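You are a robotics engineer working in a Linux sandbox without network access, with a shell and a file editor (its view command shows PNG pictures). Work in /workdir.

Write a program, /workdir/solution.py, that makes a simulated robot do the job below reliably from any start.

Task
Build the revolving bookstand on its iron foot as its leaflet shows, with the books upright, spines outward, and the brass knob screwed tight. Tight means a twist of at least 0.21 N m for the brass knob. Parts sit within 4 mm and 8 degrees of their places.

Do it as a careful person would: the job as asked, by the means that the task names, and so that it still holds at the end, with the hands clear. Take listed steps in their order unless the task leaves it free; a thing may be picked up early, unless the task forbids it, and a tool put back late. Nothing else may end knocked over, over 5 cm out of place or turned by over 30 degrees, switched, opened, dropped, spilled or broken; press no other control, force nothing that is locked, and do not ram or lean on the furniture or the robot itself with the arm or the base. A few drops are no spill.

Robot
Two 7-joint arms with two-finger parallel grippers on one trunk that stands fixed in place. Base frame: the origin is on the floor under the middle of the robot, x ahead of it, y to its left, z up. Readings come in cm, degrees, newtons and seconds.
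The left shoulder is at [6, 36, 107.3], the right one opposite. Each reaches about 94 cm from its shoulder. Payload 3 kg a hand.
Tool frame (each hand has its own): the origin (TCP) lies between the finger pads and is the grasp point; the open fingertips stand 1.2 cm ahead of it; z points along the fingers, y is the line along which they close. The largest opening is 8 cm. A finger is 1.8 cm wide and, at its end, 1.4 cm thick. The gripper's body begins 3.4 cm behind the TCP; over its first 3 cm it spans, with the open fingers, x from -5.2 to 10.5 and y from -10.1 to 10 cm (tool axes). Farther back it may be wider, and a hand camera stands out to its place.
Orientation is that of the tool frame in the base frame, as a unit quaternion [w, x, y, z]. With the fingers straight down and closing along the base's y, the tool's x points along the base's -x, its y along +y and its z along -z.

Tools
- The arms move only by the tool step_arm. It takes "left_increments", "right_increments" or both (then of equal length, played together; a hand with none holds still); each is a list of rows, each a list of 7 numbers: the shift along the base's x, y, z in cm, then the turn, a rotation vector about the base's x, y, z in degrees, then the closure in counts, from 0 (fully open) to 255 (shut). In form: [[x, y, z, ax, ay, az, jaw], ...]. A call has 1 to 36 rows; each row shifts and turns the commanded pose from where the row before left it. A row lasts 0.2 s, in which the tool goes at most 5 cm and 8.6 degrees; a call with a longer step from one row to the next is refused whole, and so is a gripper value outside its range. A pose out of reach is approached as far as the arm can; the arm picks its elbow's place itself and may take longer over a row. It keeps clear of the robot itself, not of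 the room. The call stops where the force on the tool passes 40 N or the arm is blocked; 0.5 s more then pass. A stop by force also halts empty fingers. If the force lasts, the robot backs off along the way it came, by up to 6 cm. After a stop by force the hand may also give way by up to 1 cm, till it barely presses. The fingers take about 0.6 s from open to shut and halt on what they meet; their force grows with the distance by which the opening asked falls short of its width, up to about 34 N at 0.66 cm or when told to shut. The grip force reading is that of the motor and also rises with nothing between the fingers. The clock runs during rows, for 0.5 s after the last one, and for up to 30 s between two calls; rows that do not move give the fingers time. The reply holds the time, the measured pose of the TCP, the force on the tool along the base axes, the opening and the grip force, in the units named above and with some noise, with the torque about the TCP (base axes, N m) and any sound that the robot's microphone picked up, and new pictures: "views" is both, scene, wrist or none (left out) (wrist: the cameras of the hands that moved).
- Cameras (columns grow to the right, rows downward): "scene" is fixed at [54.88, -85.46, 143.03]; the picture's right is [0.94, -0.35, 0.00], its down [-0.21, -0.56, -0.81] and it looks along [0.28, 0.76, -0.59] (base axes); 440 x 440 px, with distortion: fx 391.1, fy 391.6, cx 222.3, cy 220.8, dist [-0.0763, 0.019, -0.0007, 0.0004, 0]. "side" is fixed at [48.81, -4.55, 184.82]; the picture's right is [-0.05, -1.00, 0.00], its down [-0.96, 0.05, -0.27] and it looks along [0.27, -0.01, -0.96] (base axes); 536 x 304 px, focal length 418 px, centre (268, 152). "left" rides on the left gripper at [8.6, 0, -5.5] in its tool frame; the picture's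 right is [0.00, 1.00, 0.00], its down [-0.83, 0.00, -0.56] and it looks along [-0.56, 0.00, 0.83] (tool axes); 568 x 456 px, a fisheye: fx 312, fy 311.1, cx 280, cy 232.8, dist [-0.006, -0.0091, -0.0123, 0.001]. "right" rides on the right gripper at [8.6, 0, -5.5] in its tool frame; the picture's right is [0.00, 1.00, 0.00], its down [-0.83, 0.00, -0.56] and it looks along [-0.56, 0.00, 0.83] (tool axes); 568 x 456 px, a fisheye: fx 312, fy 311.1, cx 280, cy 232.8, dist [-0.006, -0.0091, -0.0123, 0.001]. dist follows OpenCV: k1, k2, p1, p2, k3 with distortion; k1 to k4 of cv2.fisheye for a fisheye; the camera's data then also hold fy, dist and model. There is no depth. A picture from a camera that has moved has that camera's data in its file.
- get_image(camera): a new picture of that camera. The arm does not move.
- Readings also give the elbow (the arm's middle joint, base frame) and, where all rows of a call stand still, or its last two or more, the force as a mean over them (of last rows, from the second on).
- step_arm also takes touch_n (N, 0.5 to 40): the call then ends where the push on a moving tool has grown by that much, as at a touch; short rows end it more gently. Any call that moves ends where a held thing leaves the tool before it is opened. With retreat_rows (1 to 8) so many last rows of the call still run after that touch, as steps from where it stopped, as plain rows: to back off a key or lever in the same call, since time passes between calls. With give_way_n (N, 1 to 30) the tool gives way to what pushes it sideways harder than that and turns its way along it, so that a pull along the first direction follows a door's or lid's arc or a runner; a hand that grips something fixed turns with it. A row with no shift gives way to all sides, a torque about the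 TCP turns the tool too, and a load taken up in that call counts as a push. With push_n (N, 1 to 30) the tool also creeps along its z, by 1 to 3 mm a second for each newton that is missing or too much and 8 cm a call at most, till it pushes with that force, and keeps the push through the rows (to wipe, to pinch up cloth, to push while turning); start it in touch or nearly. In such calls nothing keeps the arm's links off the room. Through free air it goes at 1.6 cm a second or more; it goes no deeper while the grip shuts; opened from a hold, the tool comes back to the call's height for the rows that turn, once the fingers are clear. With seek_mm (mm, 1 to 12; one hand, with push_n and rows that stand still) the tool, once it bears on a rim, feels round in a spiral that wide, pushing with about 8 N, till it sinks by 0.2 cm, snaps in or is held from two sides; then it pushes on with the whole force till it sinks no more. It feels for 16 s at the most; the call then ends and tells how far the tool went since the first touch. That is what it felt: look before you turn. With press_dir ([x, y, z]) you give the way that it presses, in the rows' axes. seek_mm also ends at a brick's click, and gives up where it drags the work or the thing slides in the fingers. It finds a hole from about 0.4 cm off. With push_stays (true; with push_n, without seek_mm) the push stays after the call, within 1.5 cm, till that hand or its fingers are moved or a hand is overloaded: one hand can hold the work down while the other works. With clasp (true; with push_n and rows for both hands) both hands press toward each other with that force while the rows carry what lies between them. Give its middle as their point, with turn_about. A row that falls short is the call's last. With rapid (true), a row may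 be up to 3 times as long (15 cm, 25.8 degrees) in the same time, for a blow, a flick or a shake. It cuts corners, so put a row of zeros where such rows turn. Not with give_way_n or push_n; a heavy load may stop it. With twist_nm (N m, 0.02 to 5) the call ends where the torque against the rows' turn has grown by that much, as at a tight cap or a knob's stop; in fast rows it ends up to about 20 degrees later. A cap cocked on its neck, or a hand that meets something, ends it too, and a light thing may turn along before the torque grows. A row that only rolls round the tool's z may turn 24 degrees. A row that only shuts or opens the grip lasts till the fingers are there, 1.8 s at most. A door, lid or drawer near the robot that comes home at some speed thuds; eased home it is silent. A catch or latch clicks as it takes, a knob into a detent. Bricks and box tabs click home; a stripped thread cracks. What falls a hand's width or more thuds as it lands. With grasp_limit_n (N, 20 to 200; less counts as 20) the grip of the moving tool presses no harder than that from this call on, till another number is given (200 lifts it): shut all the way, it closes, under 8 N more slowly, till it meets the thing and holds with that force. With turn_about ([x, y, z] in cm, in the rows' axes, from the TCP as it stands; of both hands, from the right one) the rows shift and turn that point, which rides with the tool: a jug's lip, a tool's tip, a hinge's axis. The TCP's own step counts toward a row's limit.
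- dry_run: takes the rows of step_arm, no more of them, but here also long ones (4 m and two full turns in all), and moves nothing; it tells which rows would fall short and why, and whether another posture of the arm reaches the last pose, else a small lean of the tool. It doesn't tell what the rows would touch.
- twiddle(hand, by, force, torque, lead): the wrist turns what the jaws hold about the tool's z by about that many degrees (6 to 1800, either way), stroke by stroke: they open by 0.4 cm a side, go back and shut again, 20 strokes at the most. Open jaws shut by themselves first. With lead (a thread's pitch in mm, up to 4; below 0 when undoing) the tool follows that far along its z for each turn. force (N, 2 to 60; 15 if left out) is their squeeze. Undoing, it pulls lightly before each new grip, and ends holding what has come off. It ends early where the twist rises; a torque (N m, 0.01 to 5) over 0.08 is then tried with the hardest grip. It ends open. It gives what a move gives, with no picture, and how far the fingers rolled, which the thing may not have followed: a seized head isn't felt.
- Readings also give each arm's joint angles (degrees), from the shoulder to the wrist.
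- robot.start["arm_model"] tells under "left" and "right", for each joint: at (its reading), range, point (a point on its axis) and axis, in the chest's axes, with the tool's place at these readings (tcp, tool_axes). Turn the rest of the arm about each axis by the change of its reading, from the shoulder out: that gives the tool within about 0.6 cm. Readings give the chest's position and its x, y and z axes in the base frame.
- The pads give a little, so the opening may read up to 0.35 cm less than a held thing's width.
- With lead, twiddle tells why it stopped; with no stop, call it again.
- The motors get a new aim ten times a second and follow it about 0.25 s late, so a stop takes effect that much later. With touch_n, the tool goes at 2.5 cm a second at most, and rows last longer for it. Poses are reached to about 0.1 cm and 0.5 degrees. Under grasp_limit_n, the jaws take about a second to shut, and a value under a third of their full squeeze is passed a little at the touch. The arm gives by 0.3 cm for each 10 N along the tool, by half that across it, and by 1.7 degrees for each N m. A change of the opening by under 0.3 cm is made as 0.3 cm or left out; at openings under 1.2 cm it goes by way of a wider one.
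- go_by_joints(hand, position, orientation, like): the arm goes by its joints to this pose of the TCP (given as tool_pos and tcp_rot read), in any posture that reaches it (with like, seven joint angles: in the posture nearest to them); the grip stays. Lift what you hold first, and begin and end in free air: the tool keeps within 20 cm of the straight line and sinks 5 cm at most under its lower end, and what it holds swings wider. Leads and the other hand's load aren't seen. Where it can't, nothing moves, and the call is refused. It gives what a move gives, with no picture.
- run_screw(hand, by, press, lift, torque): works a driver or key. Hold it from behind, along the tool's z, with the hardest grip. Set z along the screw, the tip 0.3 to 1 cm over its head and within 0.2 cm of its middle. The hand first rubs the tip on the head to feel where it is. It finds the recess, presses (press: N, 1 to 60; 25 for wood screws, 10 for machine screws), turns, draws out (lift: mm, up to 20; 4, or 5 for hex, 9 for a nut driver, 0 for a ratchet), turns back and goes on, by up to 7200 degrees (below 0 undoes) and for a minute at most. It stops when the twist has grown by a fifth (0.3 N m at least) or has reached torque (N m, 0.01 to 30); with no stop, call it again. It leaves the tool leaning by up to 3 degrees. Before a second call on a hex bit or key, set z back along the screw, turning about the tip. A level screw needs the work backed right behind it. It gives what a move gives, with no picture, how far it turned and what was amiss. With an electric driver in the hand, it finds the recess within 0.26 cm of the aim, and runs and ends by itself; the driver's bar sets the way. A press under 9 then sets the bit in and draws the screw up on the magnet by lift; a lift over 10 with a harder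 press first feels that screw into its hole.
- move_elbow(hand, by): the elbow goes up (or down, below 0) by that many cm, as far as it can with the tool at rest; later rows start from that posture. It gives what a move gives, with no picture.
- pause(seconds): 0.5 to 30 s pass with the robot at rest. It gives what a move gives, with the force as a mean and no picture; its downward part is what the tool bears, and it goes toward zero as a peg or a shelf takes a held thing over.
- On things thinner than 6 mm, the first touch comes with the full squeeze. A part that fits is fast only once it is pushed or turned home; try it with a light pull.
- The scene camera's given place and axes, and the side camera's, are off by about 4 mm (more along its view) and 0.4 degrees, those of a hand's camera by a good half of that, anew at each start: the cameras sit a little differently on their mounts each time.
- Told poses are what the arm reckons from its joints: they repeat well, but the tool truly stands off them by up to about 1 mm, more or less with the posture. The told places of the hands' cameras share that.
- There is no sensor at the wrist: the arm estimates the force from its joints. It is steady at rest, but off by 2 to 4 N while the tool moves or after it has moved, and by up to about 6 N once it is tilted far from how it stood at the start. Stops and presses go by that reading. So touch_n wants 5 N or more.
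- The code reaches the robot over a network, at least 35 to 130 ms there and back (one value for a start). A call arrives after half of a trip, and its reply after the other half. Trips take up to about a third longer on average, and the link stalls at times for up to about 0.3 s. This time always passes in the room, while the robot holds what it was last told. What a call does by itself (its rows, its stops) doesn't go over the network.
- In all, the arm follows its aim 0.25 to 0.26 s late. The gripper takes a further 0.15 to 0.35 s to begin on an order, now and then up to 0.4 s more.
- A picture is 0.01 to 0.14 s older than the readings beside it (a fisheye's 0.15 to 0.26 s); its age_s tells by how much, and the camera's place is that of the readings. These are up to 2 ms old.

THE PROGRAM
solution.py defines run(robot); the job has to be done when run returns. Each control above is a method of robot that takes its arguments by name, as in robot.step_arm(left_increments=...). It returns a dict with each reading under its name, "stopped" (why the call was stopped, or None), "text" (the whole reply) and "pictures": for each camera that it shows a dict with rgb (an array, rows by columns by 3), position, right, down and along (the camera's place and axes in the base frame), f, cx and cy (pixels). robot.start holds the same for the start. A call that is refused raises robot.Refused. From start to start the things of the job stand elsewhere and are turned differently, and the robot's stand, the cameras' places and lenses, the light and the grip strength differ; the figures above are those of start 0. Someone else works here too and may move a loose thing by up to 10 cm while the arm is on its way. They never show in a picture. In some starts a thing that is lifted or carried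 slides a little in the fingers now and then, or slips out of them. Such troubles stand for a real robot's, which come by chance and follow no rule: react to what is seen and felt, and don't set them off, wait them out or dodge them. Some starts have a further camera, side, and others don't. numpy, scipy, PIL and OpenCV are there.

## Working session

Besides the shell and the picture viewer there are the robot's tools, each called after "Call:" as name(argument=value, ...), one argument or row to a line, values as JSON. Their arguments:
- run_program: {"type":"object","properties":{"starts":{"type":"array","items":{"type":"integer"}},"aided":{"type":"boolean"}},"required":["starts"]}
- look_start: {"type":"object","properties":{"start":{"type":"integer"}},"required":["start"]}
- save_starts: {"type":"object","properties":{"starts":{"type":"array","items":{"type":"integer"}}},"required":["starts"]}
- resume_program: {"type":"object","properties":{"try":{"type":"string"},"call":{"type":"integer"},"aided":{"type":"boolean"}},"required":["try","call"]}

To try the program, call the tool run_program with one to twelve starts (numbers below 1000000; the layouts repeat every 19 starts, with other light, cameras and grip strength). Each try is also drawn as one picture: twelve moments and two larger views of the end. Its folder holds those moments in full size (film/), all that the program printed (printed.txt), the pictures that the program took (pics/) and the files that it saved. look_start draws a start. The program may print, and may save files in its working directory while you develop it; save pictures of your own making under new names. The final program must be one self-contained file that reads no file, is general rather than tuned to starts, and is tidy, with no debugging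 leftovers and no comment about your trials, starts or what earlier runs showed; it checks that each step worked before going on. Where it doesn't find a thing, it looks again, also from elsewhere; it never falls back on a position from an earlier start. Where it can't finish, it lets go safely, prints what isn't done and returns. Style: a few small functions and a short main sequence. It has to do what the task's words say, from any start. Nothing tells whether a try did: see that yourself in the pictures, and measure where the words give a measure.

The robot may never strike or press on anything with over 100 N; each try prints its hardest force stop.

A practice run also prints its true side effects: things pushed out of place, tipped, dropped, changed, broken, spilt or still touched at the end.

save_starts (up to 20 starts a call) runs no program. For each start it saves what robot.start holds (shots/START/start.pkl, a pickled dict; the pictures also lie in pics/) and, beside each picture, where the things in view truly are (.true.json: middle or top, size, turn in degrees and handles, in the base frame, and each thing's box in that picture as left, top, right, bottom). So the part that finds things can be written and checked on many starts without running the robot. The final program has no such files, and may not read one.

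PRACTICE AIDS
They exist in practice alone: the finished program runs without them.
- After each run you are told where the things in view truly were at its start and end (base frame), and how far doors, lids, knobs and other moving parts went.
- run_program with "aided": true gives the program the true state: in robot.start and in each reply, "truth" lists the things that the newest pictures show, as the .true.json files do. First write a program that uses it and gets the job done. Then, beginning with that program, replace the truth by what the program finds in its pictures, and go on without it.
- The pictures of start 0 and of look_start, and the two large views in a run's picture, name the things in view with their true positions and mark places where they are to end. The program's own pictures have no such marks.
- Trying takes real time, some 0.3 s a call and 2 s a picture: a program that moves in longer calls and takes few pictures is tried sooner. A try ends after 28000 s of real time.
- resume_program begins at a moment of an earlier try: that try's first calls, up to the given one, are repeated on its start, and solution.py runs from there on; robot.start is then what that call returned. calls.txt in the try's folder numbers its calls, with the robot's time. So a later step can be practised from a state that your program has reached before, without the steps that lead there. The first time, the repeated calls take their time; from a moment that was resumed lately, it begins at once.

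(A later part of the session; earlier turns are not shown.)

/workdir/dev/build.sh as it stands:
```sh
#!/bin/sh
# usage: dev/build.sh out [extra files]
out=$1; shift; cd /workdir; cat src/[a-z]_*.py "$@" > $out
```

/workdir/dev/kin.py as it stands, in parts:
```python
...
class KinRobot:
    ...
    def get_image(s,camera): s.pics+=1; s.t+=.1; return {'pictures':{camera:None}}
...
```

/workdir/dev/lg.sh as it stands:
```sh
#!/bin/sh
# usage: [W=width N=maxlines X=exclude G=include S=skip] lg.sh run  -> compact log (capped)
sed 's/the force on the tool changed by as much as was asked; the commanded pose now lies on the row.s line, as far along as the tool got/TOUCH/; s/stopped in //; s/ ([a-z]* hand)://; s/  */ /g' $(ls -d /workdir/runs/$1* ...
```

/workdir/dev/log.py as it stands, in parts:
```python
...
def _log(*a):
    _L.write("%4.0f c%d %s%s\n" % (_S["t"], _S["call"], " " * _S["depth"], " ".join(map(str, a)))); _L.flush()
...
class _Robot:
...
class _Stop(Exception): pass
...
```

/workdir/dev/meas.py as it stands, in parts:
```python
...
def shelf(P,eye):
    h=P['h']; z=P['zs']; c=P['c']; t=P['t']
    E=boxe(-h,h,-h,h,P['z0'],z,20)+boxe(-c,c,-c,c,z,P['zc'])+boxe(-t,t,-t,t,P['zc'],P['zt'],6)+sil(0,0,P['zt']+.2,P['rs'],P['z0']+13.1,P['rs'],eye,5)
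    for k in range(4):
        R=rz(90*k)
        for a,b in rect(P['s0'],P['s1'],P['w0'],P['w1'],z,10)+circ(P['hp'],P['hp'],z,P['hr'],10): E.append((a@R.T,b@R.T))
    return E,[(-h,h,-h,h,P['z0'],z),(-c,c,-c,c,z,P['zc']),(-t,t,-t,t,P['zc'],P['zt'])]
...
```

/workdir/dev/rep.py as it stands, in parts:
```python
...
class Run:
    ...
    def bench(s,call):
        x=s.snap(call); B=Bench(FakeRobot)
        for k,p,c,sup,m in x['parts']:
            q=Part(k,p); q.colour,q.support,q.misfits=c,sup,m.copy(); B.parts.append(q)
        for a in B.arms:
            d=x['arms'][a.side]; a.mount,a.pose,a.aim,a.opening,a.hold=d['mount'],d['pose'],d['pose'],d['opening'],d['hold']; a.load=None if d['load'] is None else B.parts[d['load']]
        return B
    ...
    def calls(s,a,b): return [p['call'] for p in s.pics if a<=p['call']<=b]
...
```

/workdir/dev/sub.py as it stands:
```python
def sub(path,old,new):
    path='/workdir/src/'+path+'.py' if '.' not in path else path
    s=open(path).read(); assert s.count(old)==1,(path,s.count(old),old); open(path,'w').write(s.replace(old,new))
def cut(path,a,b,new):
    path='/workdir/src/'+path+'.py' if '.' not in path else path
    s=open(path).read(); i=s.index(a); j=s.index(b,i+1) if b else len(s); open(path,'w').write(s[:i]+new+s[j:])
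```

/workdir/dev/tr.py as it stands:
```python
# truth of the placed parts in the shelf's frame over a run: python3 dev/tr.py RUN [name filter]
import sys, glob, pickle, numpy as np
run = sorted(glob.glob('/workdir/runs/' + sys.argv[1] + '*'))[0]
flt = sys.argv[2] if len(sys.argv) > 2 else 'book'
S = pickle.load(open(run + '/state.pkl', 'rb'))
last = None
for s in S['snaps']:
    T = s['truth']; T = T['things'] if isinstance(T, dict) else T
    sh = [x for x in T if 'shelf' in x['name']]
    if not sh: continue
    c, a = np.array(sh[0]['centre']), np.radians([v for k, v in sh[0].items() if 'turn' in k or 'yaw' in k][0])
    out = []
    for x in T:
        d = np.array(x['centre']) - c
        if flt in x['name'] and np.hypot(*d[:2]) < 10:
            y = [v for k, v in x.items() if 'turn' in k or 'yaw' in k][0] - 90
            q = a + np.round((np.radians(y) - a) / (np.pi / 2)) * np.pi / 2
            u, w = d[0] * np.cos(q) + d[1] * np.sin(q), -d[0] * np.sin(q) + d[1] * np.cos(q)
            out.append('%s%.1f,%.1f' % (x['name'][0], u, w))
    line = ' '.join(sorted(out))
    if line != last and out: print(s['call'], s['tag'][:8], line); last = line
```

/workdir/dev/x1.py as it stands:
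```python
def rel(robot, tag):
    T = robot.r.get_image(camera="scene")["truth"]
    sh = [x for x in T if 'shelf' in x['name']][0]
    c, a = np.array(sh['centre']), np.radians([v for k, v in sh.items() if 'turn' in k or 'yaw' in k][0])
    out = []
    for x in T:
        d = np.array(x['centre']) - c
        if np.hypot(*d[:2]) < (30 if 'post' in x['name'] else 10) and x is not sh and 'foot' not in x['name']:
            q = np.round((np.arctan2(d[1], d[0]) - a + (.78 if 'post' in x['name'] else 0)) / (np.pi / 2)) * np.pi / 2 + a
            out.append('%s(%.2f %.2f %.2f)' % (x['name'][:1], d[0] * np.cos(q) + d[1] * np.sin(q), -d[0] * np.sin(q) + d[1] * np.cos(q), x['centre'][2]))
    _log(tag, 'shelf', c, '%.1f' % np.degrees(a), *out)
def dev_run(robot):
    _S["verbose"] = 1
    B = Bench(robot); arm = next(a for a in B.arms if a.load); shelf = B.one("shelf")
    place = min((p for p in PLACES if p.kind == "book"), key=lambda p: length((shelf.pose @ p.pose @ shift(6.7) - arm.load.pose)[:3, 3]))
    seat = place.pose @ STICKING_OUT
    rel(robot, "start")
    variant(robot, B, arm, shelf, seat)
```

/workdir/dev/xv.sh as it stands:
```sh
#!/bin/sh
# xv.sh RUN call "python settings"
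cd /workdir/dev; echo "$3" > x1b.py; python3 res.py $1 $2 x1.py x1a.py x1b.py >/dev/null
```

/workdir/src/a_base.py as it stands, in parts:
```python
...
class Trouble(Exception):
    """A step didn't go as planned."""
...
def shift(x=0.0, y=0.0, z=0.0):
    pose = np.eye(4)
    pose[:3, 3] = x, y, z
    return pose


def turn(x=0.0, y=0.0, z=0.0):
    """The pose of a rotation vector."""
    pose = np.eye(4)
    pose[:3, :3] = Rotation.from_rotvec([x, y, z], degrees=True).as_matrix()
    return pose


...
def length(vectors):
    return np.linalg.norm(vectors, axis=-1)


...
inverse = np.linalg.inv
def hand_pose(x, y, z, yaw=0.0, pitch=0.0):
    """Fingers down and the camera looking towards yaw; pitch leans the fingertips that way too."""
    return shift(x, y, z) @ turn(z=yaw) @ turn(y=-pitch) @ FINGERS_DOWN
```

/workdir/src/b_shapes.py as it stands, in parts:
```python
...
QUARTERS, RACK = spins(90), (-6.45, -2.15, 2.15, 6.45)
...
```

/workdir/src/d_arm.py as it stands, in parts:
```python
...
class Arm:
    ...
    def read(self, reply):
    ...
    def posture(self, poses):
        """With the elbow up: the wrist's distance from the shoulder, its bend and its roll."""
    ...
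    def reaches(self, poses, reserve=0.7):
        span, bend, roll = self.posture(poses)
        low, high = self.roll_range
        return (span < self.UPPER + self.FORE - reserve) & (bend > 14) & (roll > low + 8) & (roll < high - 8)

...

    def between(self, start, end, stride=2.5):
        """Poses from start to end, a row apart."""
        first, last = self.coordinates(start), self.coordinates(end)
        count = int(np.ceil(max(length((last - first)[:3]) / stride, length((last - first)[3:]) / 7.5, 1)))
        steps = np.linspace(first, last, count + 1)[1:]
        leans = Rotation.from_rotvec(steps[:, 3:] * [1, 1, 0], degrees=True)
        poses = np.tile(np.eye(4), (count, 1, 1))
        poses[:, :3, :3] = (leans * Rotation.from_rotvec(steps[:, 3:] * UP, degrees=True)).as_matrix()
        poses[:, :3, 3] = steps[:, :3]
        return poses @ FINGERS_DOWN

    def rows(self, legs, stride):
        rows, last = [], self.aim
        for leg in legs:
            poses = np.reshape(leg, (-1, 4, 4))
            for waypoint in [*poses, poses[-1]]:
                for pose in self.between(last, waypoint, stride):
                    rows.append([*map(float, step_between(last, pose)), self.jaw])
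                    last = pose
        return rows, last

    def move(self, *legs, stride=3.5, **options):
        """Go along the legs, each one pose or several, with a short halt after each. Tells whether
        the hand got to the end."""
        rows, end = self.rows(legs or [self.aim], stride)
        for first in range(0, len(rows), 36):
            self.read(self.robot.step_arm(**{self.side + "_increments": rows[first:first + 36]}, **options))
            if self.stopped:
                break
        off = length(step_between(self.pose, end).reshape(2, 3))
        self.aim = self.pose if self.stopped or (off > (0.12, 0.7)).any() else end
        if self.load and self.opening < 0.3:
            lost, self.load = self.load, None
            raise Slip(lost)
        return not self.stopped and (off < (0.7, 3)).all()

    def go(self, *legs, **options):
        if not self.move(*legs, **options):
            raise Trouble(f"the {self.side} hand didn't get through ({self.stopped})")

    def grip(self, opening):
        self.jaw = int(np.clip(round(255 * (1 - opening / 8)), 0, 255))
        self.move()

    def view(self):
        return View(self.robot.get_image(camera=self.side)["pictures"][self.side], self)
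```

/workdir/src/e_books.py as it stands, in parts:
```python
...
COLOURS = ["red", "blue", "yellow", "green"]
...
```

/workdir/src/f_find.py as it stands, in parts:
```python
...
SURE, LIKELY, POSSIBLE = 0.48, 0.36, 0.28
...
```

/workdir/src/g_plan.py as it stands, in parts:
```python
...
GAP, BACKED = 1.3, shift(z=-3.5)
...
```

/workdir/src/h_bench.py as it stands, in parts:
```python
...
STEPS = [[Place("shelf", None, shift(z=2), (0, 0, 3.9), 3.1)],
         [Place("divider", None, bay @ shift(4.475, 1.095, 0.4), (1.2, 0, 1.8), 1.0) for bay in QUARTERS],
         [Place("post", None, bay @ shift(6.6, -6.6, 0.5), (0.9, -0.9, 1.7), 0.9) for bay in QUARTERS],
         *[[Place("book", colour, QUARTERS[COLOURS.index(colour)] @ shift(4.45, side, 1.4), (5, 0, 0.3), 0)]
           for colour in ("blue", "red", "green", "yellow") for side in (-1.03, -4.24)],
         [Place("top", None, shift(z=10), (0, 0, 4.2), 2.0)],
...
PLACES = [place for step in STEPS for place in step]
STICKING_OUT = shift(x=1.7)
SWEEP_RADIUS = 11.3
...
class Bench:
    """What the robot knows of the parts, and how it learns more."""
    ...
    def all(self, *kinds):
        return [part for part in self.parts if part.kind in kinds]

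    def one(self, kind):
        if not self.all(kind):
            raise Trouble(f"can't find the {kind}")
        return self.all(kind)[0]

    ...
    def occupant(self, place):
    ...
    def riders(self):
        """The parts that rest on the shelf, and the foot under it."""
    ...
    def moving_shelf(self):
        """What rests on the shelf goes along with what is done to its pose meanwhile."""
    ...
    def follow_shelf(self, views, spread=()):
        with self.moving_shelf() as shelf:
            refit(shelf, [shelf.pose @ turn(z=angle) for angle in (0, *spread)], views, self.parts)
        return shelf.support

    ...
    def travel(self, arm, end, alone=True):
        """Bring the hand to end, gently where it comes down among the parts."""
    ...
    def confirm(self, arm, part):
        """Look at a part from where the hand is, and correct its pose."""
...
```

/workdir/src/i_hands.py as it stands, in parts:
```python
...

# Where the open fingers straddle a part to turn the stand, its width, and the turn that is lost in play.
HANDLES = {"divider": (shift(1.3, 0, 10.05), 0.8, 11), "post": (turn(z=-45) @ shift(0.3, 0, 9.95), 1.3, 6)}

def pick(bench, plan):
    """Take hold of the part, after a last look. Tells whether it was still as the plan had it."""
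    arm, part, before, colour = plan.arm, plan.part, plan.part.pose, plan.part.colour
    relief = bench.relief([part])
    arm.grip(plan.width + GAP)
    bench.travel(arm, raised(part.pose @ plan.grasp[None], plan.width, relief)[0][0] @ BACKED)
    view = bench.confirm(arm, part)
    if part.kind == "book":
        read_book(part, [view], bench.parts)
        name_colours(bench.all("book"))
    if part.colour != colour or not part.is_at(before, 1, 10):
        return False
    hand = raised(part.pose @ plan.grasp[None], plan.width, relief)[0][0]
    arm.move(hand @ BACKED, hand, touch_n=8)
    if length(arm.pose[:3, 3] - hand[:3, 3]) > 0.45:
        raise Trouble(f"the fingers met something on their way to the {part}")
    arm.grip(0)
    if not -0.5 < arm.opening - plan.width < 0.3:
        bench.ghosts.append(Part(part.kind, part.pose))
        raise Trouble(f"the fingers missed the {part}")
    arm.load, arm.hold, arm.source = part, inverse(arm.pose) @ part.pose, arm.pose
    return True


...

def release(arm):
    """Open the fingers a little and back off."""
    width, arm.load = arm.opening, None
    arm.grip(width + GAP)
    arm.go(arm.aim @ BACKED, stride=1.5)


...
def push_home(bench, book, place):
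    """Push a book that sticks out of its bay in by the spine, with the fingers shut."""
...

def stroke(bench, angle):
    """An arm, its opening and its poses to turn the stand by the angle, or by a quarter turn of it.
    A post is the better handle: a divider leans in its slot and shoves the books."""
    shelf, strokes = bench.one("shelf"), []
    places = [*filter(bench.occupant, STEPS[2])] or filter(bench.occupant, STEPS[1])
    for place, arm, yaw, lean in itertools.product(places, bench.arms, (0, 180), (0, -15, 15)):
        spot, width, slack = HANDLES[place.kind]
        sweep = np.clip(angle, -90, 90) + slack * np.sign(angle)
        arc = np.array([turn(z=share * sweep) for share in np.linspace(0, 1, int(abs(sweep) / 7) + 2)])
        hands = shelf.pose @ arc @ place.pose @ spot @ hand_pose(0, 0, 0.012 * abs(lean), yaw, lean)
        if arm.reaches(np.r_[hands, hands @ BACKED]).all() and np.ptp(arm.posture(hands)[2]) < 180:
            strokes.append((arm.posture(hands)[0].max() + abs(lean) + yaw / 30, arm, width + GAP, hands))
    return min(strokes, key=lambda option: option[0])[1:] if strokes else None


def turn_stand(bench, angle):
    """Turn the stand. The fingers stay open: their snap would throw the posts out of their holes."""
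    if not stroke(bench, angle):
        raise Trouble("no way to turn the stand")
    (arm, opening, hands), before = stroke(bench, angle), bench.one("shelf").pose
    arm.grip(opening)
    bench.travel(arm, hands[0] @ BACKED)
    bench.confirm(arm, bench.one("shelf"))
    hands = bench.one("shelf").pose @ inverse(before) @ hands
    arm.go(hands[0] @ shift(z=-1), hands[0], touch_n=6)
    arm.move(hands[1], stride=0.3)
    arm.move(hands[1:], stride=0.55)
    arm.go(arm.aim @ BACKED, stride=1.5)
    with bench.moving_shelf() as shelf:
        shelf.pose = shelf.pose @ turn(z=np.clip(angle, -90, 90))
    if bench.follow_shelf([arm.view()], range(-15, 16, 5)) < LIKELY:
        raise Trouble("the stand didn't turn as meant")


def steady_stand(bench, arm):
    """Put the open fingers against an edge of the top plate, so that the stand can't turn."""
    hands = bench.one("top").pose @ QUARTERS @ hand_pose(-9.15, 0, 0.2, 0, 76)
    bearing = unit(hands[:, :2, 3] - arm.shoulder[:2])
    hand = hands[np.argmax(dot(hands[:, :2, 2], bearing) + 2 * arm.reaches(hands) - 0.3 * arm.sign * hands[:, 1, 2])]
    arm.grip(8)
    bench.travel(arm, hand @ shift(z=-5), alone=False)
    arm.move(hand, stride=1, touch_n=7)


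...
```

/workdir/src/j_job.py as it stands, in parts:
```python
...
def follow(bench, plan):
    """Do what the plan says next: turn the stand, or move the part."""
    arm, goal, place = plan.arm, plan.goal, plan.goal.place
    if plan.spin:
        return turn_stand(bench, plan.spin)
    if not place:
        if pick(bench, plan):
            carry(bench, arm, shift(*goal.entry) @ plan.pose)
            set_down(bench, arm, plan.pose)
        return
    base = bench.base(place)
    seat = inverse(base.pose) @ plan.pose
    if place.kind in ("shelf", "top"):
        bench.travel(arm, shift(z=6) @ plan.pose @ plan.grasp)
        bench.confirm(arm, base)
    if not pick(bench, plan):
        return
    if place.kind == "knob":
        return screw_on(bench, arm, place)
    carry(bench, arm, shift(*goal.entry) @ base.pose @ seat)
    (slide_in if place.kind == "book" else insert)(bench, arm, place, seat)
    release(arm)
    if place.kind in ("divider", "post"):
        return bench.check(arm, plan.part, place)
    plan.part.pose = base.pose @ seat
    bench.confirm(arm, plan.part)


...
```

```bash
cd /workdir/dev; cat sub.py | head -20
cat > /tmp/e.py <<'E'
import re
p='/workdir/src/i_hands.py'; s=open(p).read()
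a=s.index('def stroke(bench, angle):'); b=s.index('def steady_stand')
s=s[:a]+'''def stroke(bench, angle):
    """An arm and its poses to turn the stand by its tenon: forth by the angle and the play, and back by the play."""
    play, strokes = SPANNER_PLAY * np.sign(angle), []
    arc = np.array([turn(z=share) for share in (*np.linspace(0, angle + play, 5), angle)])
    for arm, quarter in itertools.product(bench.arms, QUARTERS):
        hands = bench.one("shelf").pose @ arc @ quarter @ hand_pose(0, 0, 11.55)
        spans, _, rolls = arm.posture(hands)
        if arm.reaches(np.r_[hands, hands @ BACKED], 0.3).all() and np.abs(np.diff(rolls)).max() < 90:
            strokes.append((spans[0] + np.abs(rolls - np.mean(arm.roll_range)).max() / 30, arm, hands))
    return min(strokes, key=lambda option: option[0])[1:] if strokes else None


def turn_stand(bench, angle):
    """Turn the stand with the fingers as a loose spanner. Their snap would throw the posts out of their holes."""
    if not stroke(bench, angle):
        raise Trouble("no way to turn the stand")
    (arm, hands), shelf = stroke(bench, angle), bench.one("shelf")
    hands = inverse(shelf.pose) @ hands
    arm.grip(SPANNER)
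    bench.travel(arm, shelf.pose @ hands[0] @ BACKED)
    bench.confirm(arm, shelf)
    hands = shelf.pose @ hands
    arm.go(shift(z=1.8) @ hands[0], hands[0], stride=0.6, touch_n=6)
    arm.move(hands[1:-1], hands[-1], pace=4)
    arm.go(arm.aim @ BACKED, stride=1)
    with bench.moving_shelf():
        shelf.pose = shelf.pose @ turn(z=angle)
    if bench.follow_shelf([arm.view()], range(-15, 16, 5)) < LIKELY:
        raise Trouble("the stand didn't turn as meant")


'''+s[b:]
a=s.index('# Where the open fingers straddle'); b=s.index('def pick(')
s=s[:a].rstrip('\n')+'\nSPANNER, SPANNER_PLAY = 2.15, 14\n\n\n'+s[b:]
s=s.replace('''def release(arm):
    """Open the fingers a little and back off."""
    width, arm.load = arm.opening, None
    arm.grip(width + GAP)''','''def release(arm, gap=GAP):
    """Open the fingers a little and back off."""
    width, arm.load = arm.opening, None
    arm.grip(width + gap)''')
open(p,'w').write(s)
p='/workdir/src/d_arm.py'; s=open(p).read()
s=s.replace('''def between(self, start, end, stride=2.5):''','''def between(self, start, end, stride=2.5, pace=7.5):''').replace("[3:]) / 7.5, 1)","[3:]) / pace, 1)")
s=s.replace("def rows(self, legs, stride):","def rows(self, legs, stride, pace):").replace("self.between(last, waypoint, stride)","self.between(last, waypoint, stride, pace)")
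s=s.replace("def move(self, *legs, stride=3.5, **options):","def move(self, *legs, stride=3.5, pace=7.5, **options):").replace("self.rows(legs or [self.aim], stride)","self.rows(legs or [self.aim], stride, pace)")
s=s.replace('''with a short halt after each. Tells whether
        the hand got to the end.''','''with a short halt after each; stride and pace
        are a row's longest shift and turn. Tells whether the hand got to the end.''')
open(p,'w').write(s)
p='/workdir/src/j_job.py'; s=open(p).read()
s=s.replace('''    (slide_in if place.kind == "book" else insert)(bench, arm, place, seat)
    release(arm)''','''    (slide_in if place.kind == "book" else insert)(bench, arm, place, seat)
    release(arm, GAP / 2 if place.kind == "book" else GAP)''')
open(p,'w').write(s)
p='/workdir/src/h_bench.py'; s=open(p).read()
s=s.replace("STICKING_OUT = shift(x=1.7)","STICKING_OUT = shift(x=2)")
open(p,'w').write(s)
E
python3 /tmp/e.py
cat > x1a.py <<'E'
def variant(robot, B, arm, shelf, seat):
    arm.go(shelf.pose @ seat @ shift(z=0.25) @ inverse(arm.hold), stride=0.6, touch_n=7)
    arm.move(shelf.pose @ seat @ shift(z=-0.02) @ inverse(arm.hold), stride=0.2, touch_n=7)
    book = arm.load; place = PLACES[9]
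    release(arm, GAP / 2); book.pose = shelf.pose @ seat; B.confirm(arm, book)
    rel(robot, "open")
    _S["verbose"] = 0
    push_home(B, book, place); rel(robot, "pushed")
    for a in (60, -30, 15, -6, 150, -90, 6, 90, -165, 45):
        turn_stand(B, a); rel(robot, "turned %d" % a)
E
./xv.sh 034_start77 400 ""
```

```text
def sub(path,old,new):
    path='/workdir/src/'+path+'.py' if '.' not in path else path
    s=open(path).read(); assert s.count(old)==1,(path,s.count(old),old); open(path,'w').write(s.replace(old,new))
def cut(path,a,b,new):
    path='/workdir/src/'+path+'.py' if '.' not in path else path
    s=open(path).read(); i=s.index(a); j=s.index(b,i+1) if b else len(s); open(path,'w').write(s[:i]+new+s[j:])
```

Call:
resume_program(
  try="034_start77",
  call=400,
  aided=true,
)

```text
start 77: the program crashed; ended at 729 s after 22 calls; force stops 0; side effects: case shelf is still touched; picture: runs/040_start77/film.png
truly, at the start (base frame, cm): iron foot middle [80.8, -5.0, 77.4], turned 101.0 degrees; turning shelf middle [82.9, 13.8, 81.6], turned -89.0 degrees; divider panel middle [75.6, 28.4, 79.8], turned -91.0 degrees; divider panel middle [79.9, 28.3, 79.8], turned -91.0 degrees; divider panel middle [84.2, 28.3, 79.8], turned -91.0 degrees; divider panel middle [88.5, 28.2, 79.8], turned -91.0 degrees; corner post middle [74.6, -43.1, 80.1], turned -91.0 degrees; corner post middle [78.9, -43.2, 80.1], turned -91.0 degrees; corner post middle [83.2, -43.2, 80.1], turned -91.0 degrees; corner post middle [87.5, -43.3, 80.1], turned -91.0 degrees; red miniature book middle [59.6, 10.4, 78.7], turned 35.0 degrees; red miniature book middle [66.1, -33.7, 78.7], turned 90.0 degrees; blue miniature book middle [64.9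, -21.5, 78.7], turned -91.0 degrees; blue miniature book middle [62.8, 21.6, 78.7], turned -156.0 degrees; yellow miniature book middle [67.1, 4.1, 78.7], turned 124.0 degrees; yellow miniature book middle [64.5, -42.1, 78.7], turned -126.0 degrees
truly, at the end (base frame, cm): iron foot middle [79.0, -7.0, 77.4], turned 41.0 degrees; turning shelf middle [79.1, -7.1, 87.2], turned 57.0 degrees; divider panel middle [77.6, -11.4, 85.6], turned 57.0 degrees; divider panel middle [74.8, -5.5, 85.6], turned 147.0 degrees; divider panel middle [80.6, -2.8, 85.6], turned 57.0 degrees; divider panel middle [83.6, -8.3, 85.6], turned 147.0 degrees; corner post middle [80.3, -21.0, 76.4], turned -99.0 degrees; corner post middle [112.4, -4.9, 75.4], turned -80.0 degrees; corner post middle [69.6, -8.6, 85.7], turned -67.0 degrees; corner post middle [86.9, 2.6, 75.6], turned 85.0 degrees; red miniature book middle [59.6, 10.4, 78.7], turned 35.0 degrees; red miniature book middle [66.1, -33.7, 78.7], turned 90.0 degrees; blue miniature book middle [73.7, -8.9, 85.9], turned -40.0 degrees; blue miniature book middle [62.8, 21.6, 78.7], turned -156.0 degrees; yellow miniature book middle [67.1, 4.1, 78.7], turned 124.0 degrees; yellow miniature book middle [64.5, -42.1, 78.7], turned -126.0 degrees
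Traceback (most recent call last):
  File "solution.py", line 1776, in run
    try: (globals().get("dev_run") or _run)(_Robot(robot))
         ~~~~~~~~~~~~~~~~~~~~~~~~~~~~~~~~~~^^^^^^^^^^^^^^^
  File "solution.py", line 1814, in dev_run
    variant(robot, B, arm, shelf, seat)
    ~~~~~~~^^^^^^^^^^^^^^^^^^^^^^^^^^^^
  File "solution.py", line 1824, in variant
    turn_stand(B, a); rel(robot, "turned %d" % a)
    ~~~~~~~~~~^^^^^^
  File "solution.py", line 1725, in g
    try: r = f(*a, **k)
             ~^^^^^^^^^
  File "solution.py", line 1725, in g
    try: r = f(*a, **k)
             ~^^^^^^^^^
  File "solution.py", line 1412, in turn_stand
    raise Trouble("the stand didn't turn as meant")
<run_path>.Trouble: the stand didn't turn as meant
```

```bash
cd /workdir; sed 's/ 82.[01]0)/)/g' runs/040_start77/log.txt | cut -c1-220 | head -70
```

```text
   0 c0 start shelf [78.9 -7.1 83.6] 29.0 d(4.48 1.06) d(4.48 1.06) d(4.48 1.06) d(4.48 1.06) c(6.66 -6.55) c(6.61 -6.64) c(6.99 -6.16) c(6.61 -6.64)
 699 c1   * r 9  [70.5, -10.57, 85.55] F [0.1, -2.3, -1.6] o 2.99
 700 c2   * r 3  [70.57, -10.57, 85.28] F [0.5, -2.1, -0.2] o 2.99
 701 c3   * r 2  [70.58, -10.58, 85.3] F [0.6, -2.2, 0.5] o 3.6
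 703 c4   * r 4  [70.51, -10.54, 88.83] F [0.1, -0.9, -0.7] o 3.6
 703 c5  -> confirm blue book [72.69 -9.37 78.28 y-151.3 t0.0] s0.67/35 T[-0.01  0.03 -0.02]
 703 c5 open shelf [78.9 -7.1 83.6] 29.0 d(4.48 1.06) d(4.48 1.06) d(4.48 1.06) d(4.48 1.06) c(6.61 -6.64) c(6.61 -6.64) c(6.99 -6.16) c(6.61 -6.64) b(6.54 -0.99)
 703 c5 push_home 
 713 c10    * r 7  heard: thud [69.92, -10.92, 87.77] F [-1.7, 0.2, -0.5] o 0.59
 713 c11   -> check blue book [74.57 -8.19 78.28 y-152.6 t0.0] s0.69/35 T[-0.13  0.11 -0.02]
 713 c11 pushed shelf [79.  -7.  83.6] 27.0 d(4.39 1.13) d(4.39 1.13) d(4.43 0.77) d(4.48 1.08) c(13.06 -5.20 76.30) c(5.49 -7.73 82.30) c(4.11 -6.69) b(4.42 -0.79)
 713 c11  turn_stand 
 718 c15    -> confirm shelf [78.99 -7.02 76.88 y117.3 t0.0] s0.58/98 T[-0.01 -0.02 -0.05]
 729 c19   !! turn_stand the stand didn't turn as meant
 729 c19 Traceback (most recent call last):
  File "solution.py", line 1776, in run
    try: (globals().get("dev_run") or _run)(_Robot(robot))
         ~~~~~~~~~~~~~~~~~~~~~~~~~~~~~~~~~~^^^^^^^^^^^^^^^
  File "solution.py", line 1814, in dev_run
    variant(robot, B, arm, shelf, seat)
    ~~~~~~~^^^^^^^^^^^^^^^^^^^^^^^^^^^^
  File "solution.py", line 1824, in variant
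    turn_stand(B, a); rel(robot, "turned %d" % a)
    ~~~~~~~~~~^^^^^^
  File "solution.py", line 1725, in g
    try: r = f(*a, **k)
             ~^^^^^^^^^
  File "solution.py", line 1725, in g
    try: r = f(*a, **k)
             ~^^^^^^^^^
  File "solution.py", line 1412, in turn_stand
    raise Trouble("the stand didn't turn as meant")
<run_path>.Trouble: the stand didn't turn as meant

 729 c19 END cpu 1 pics 4
```

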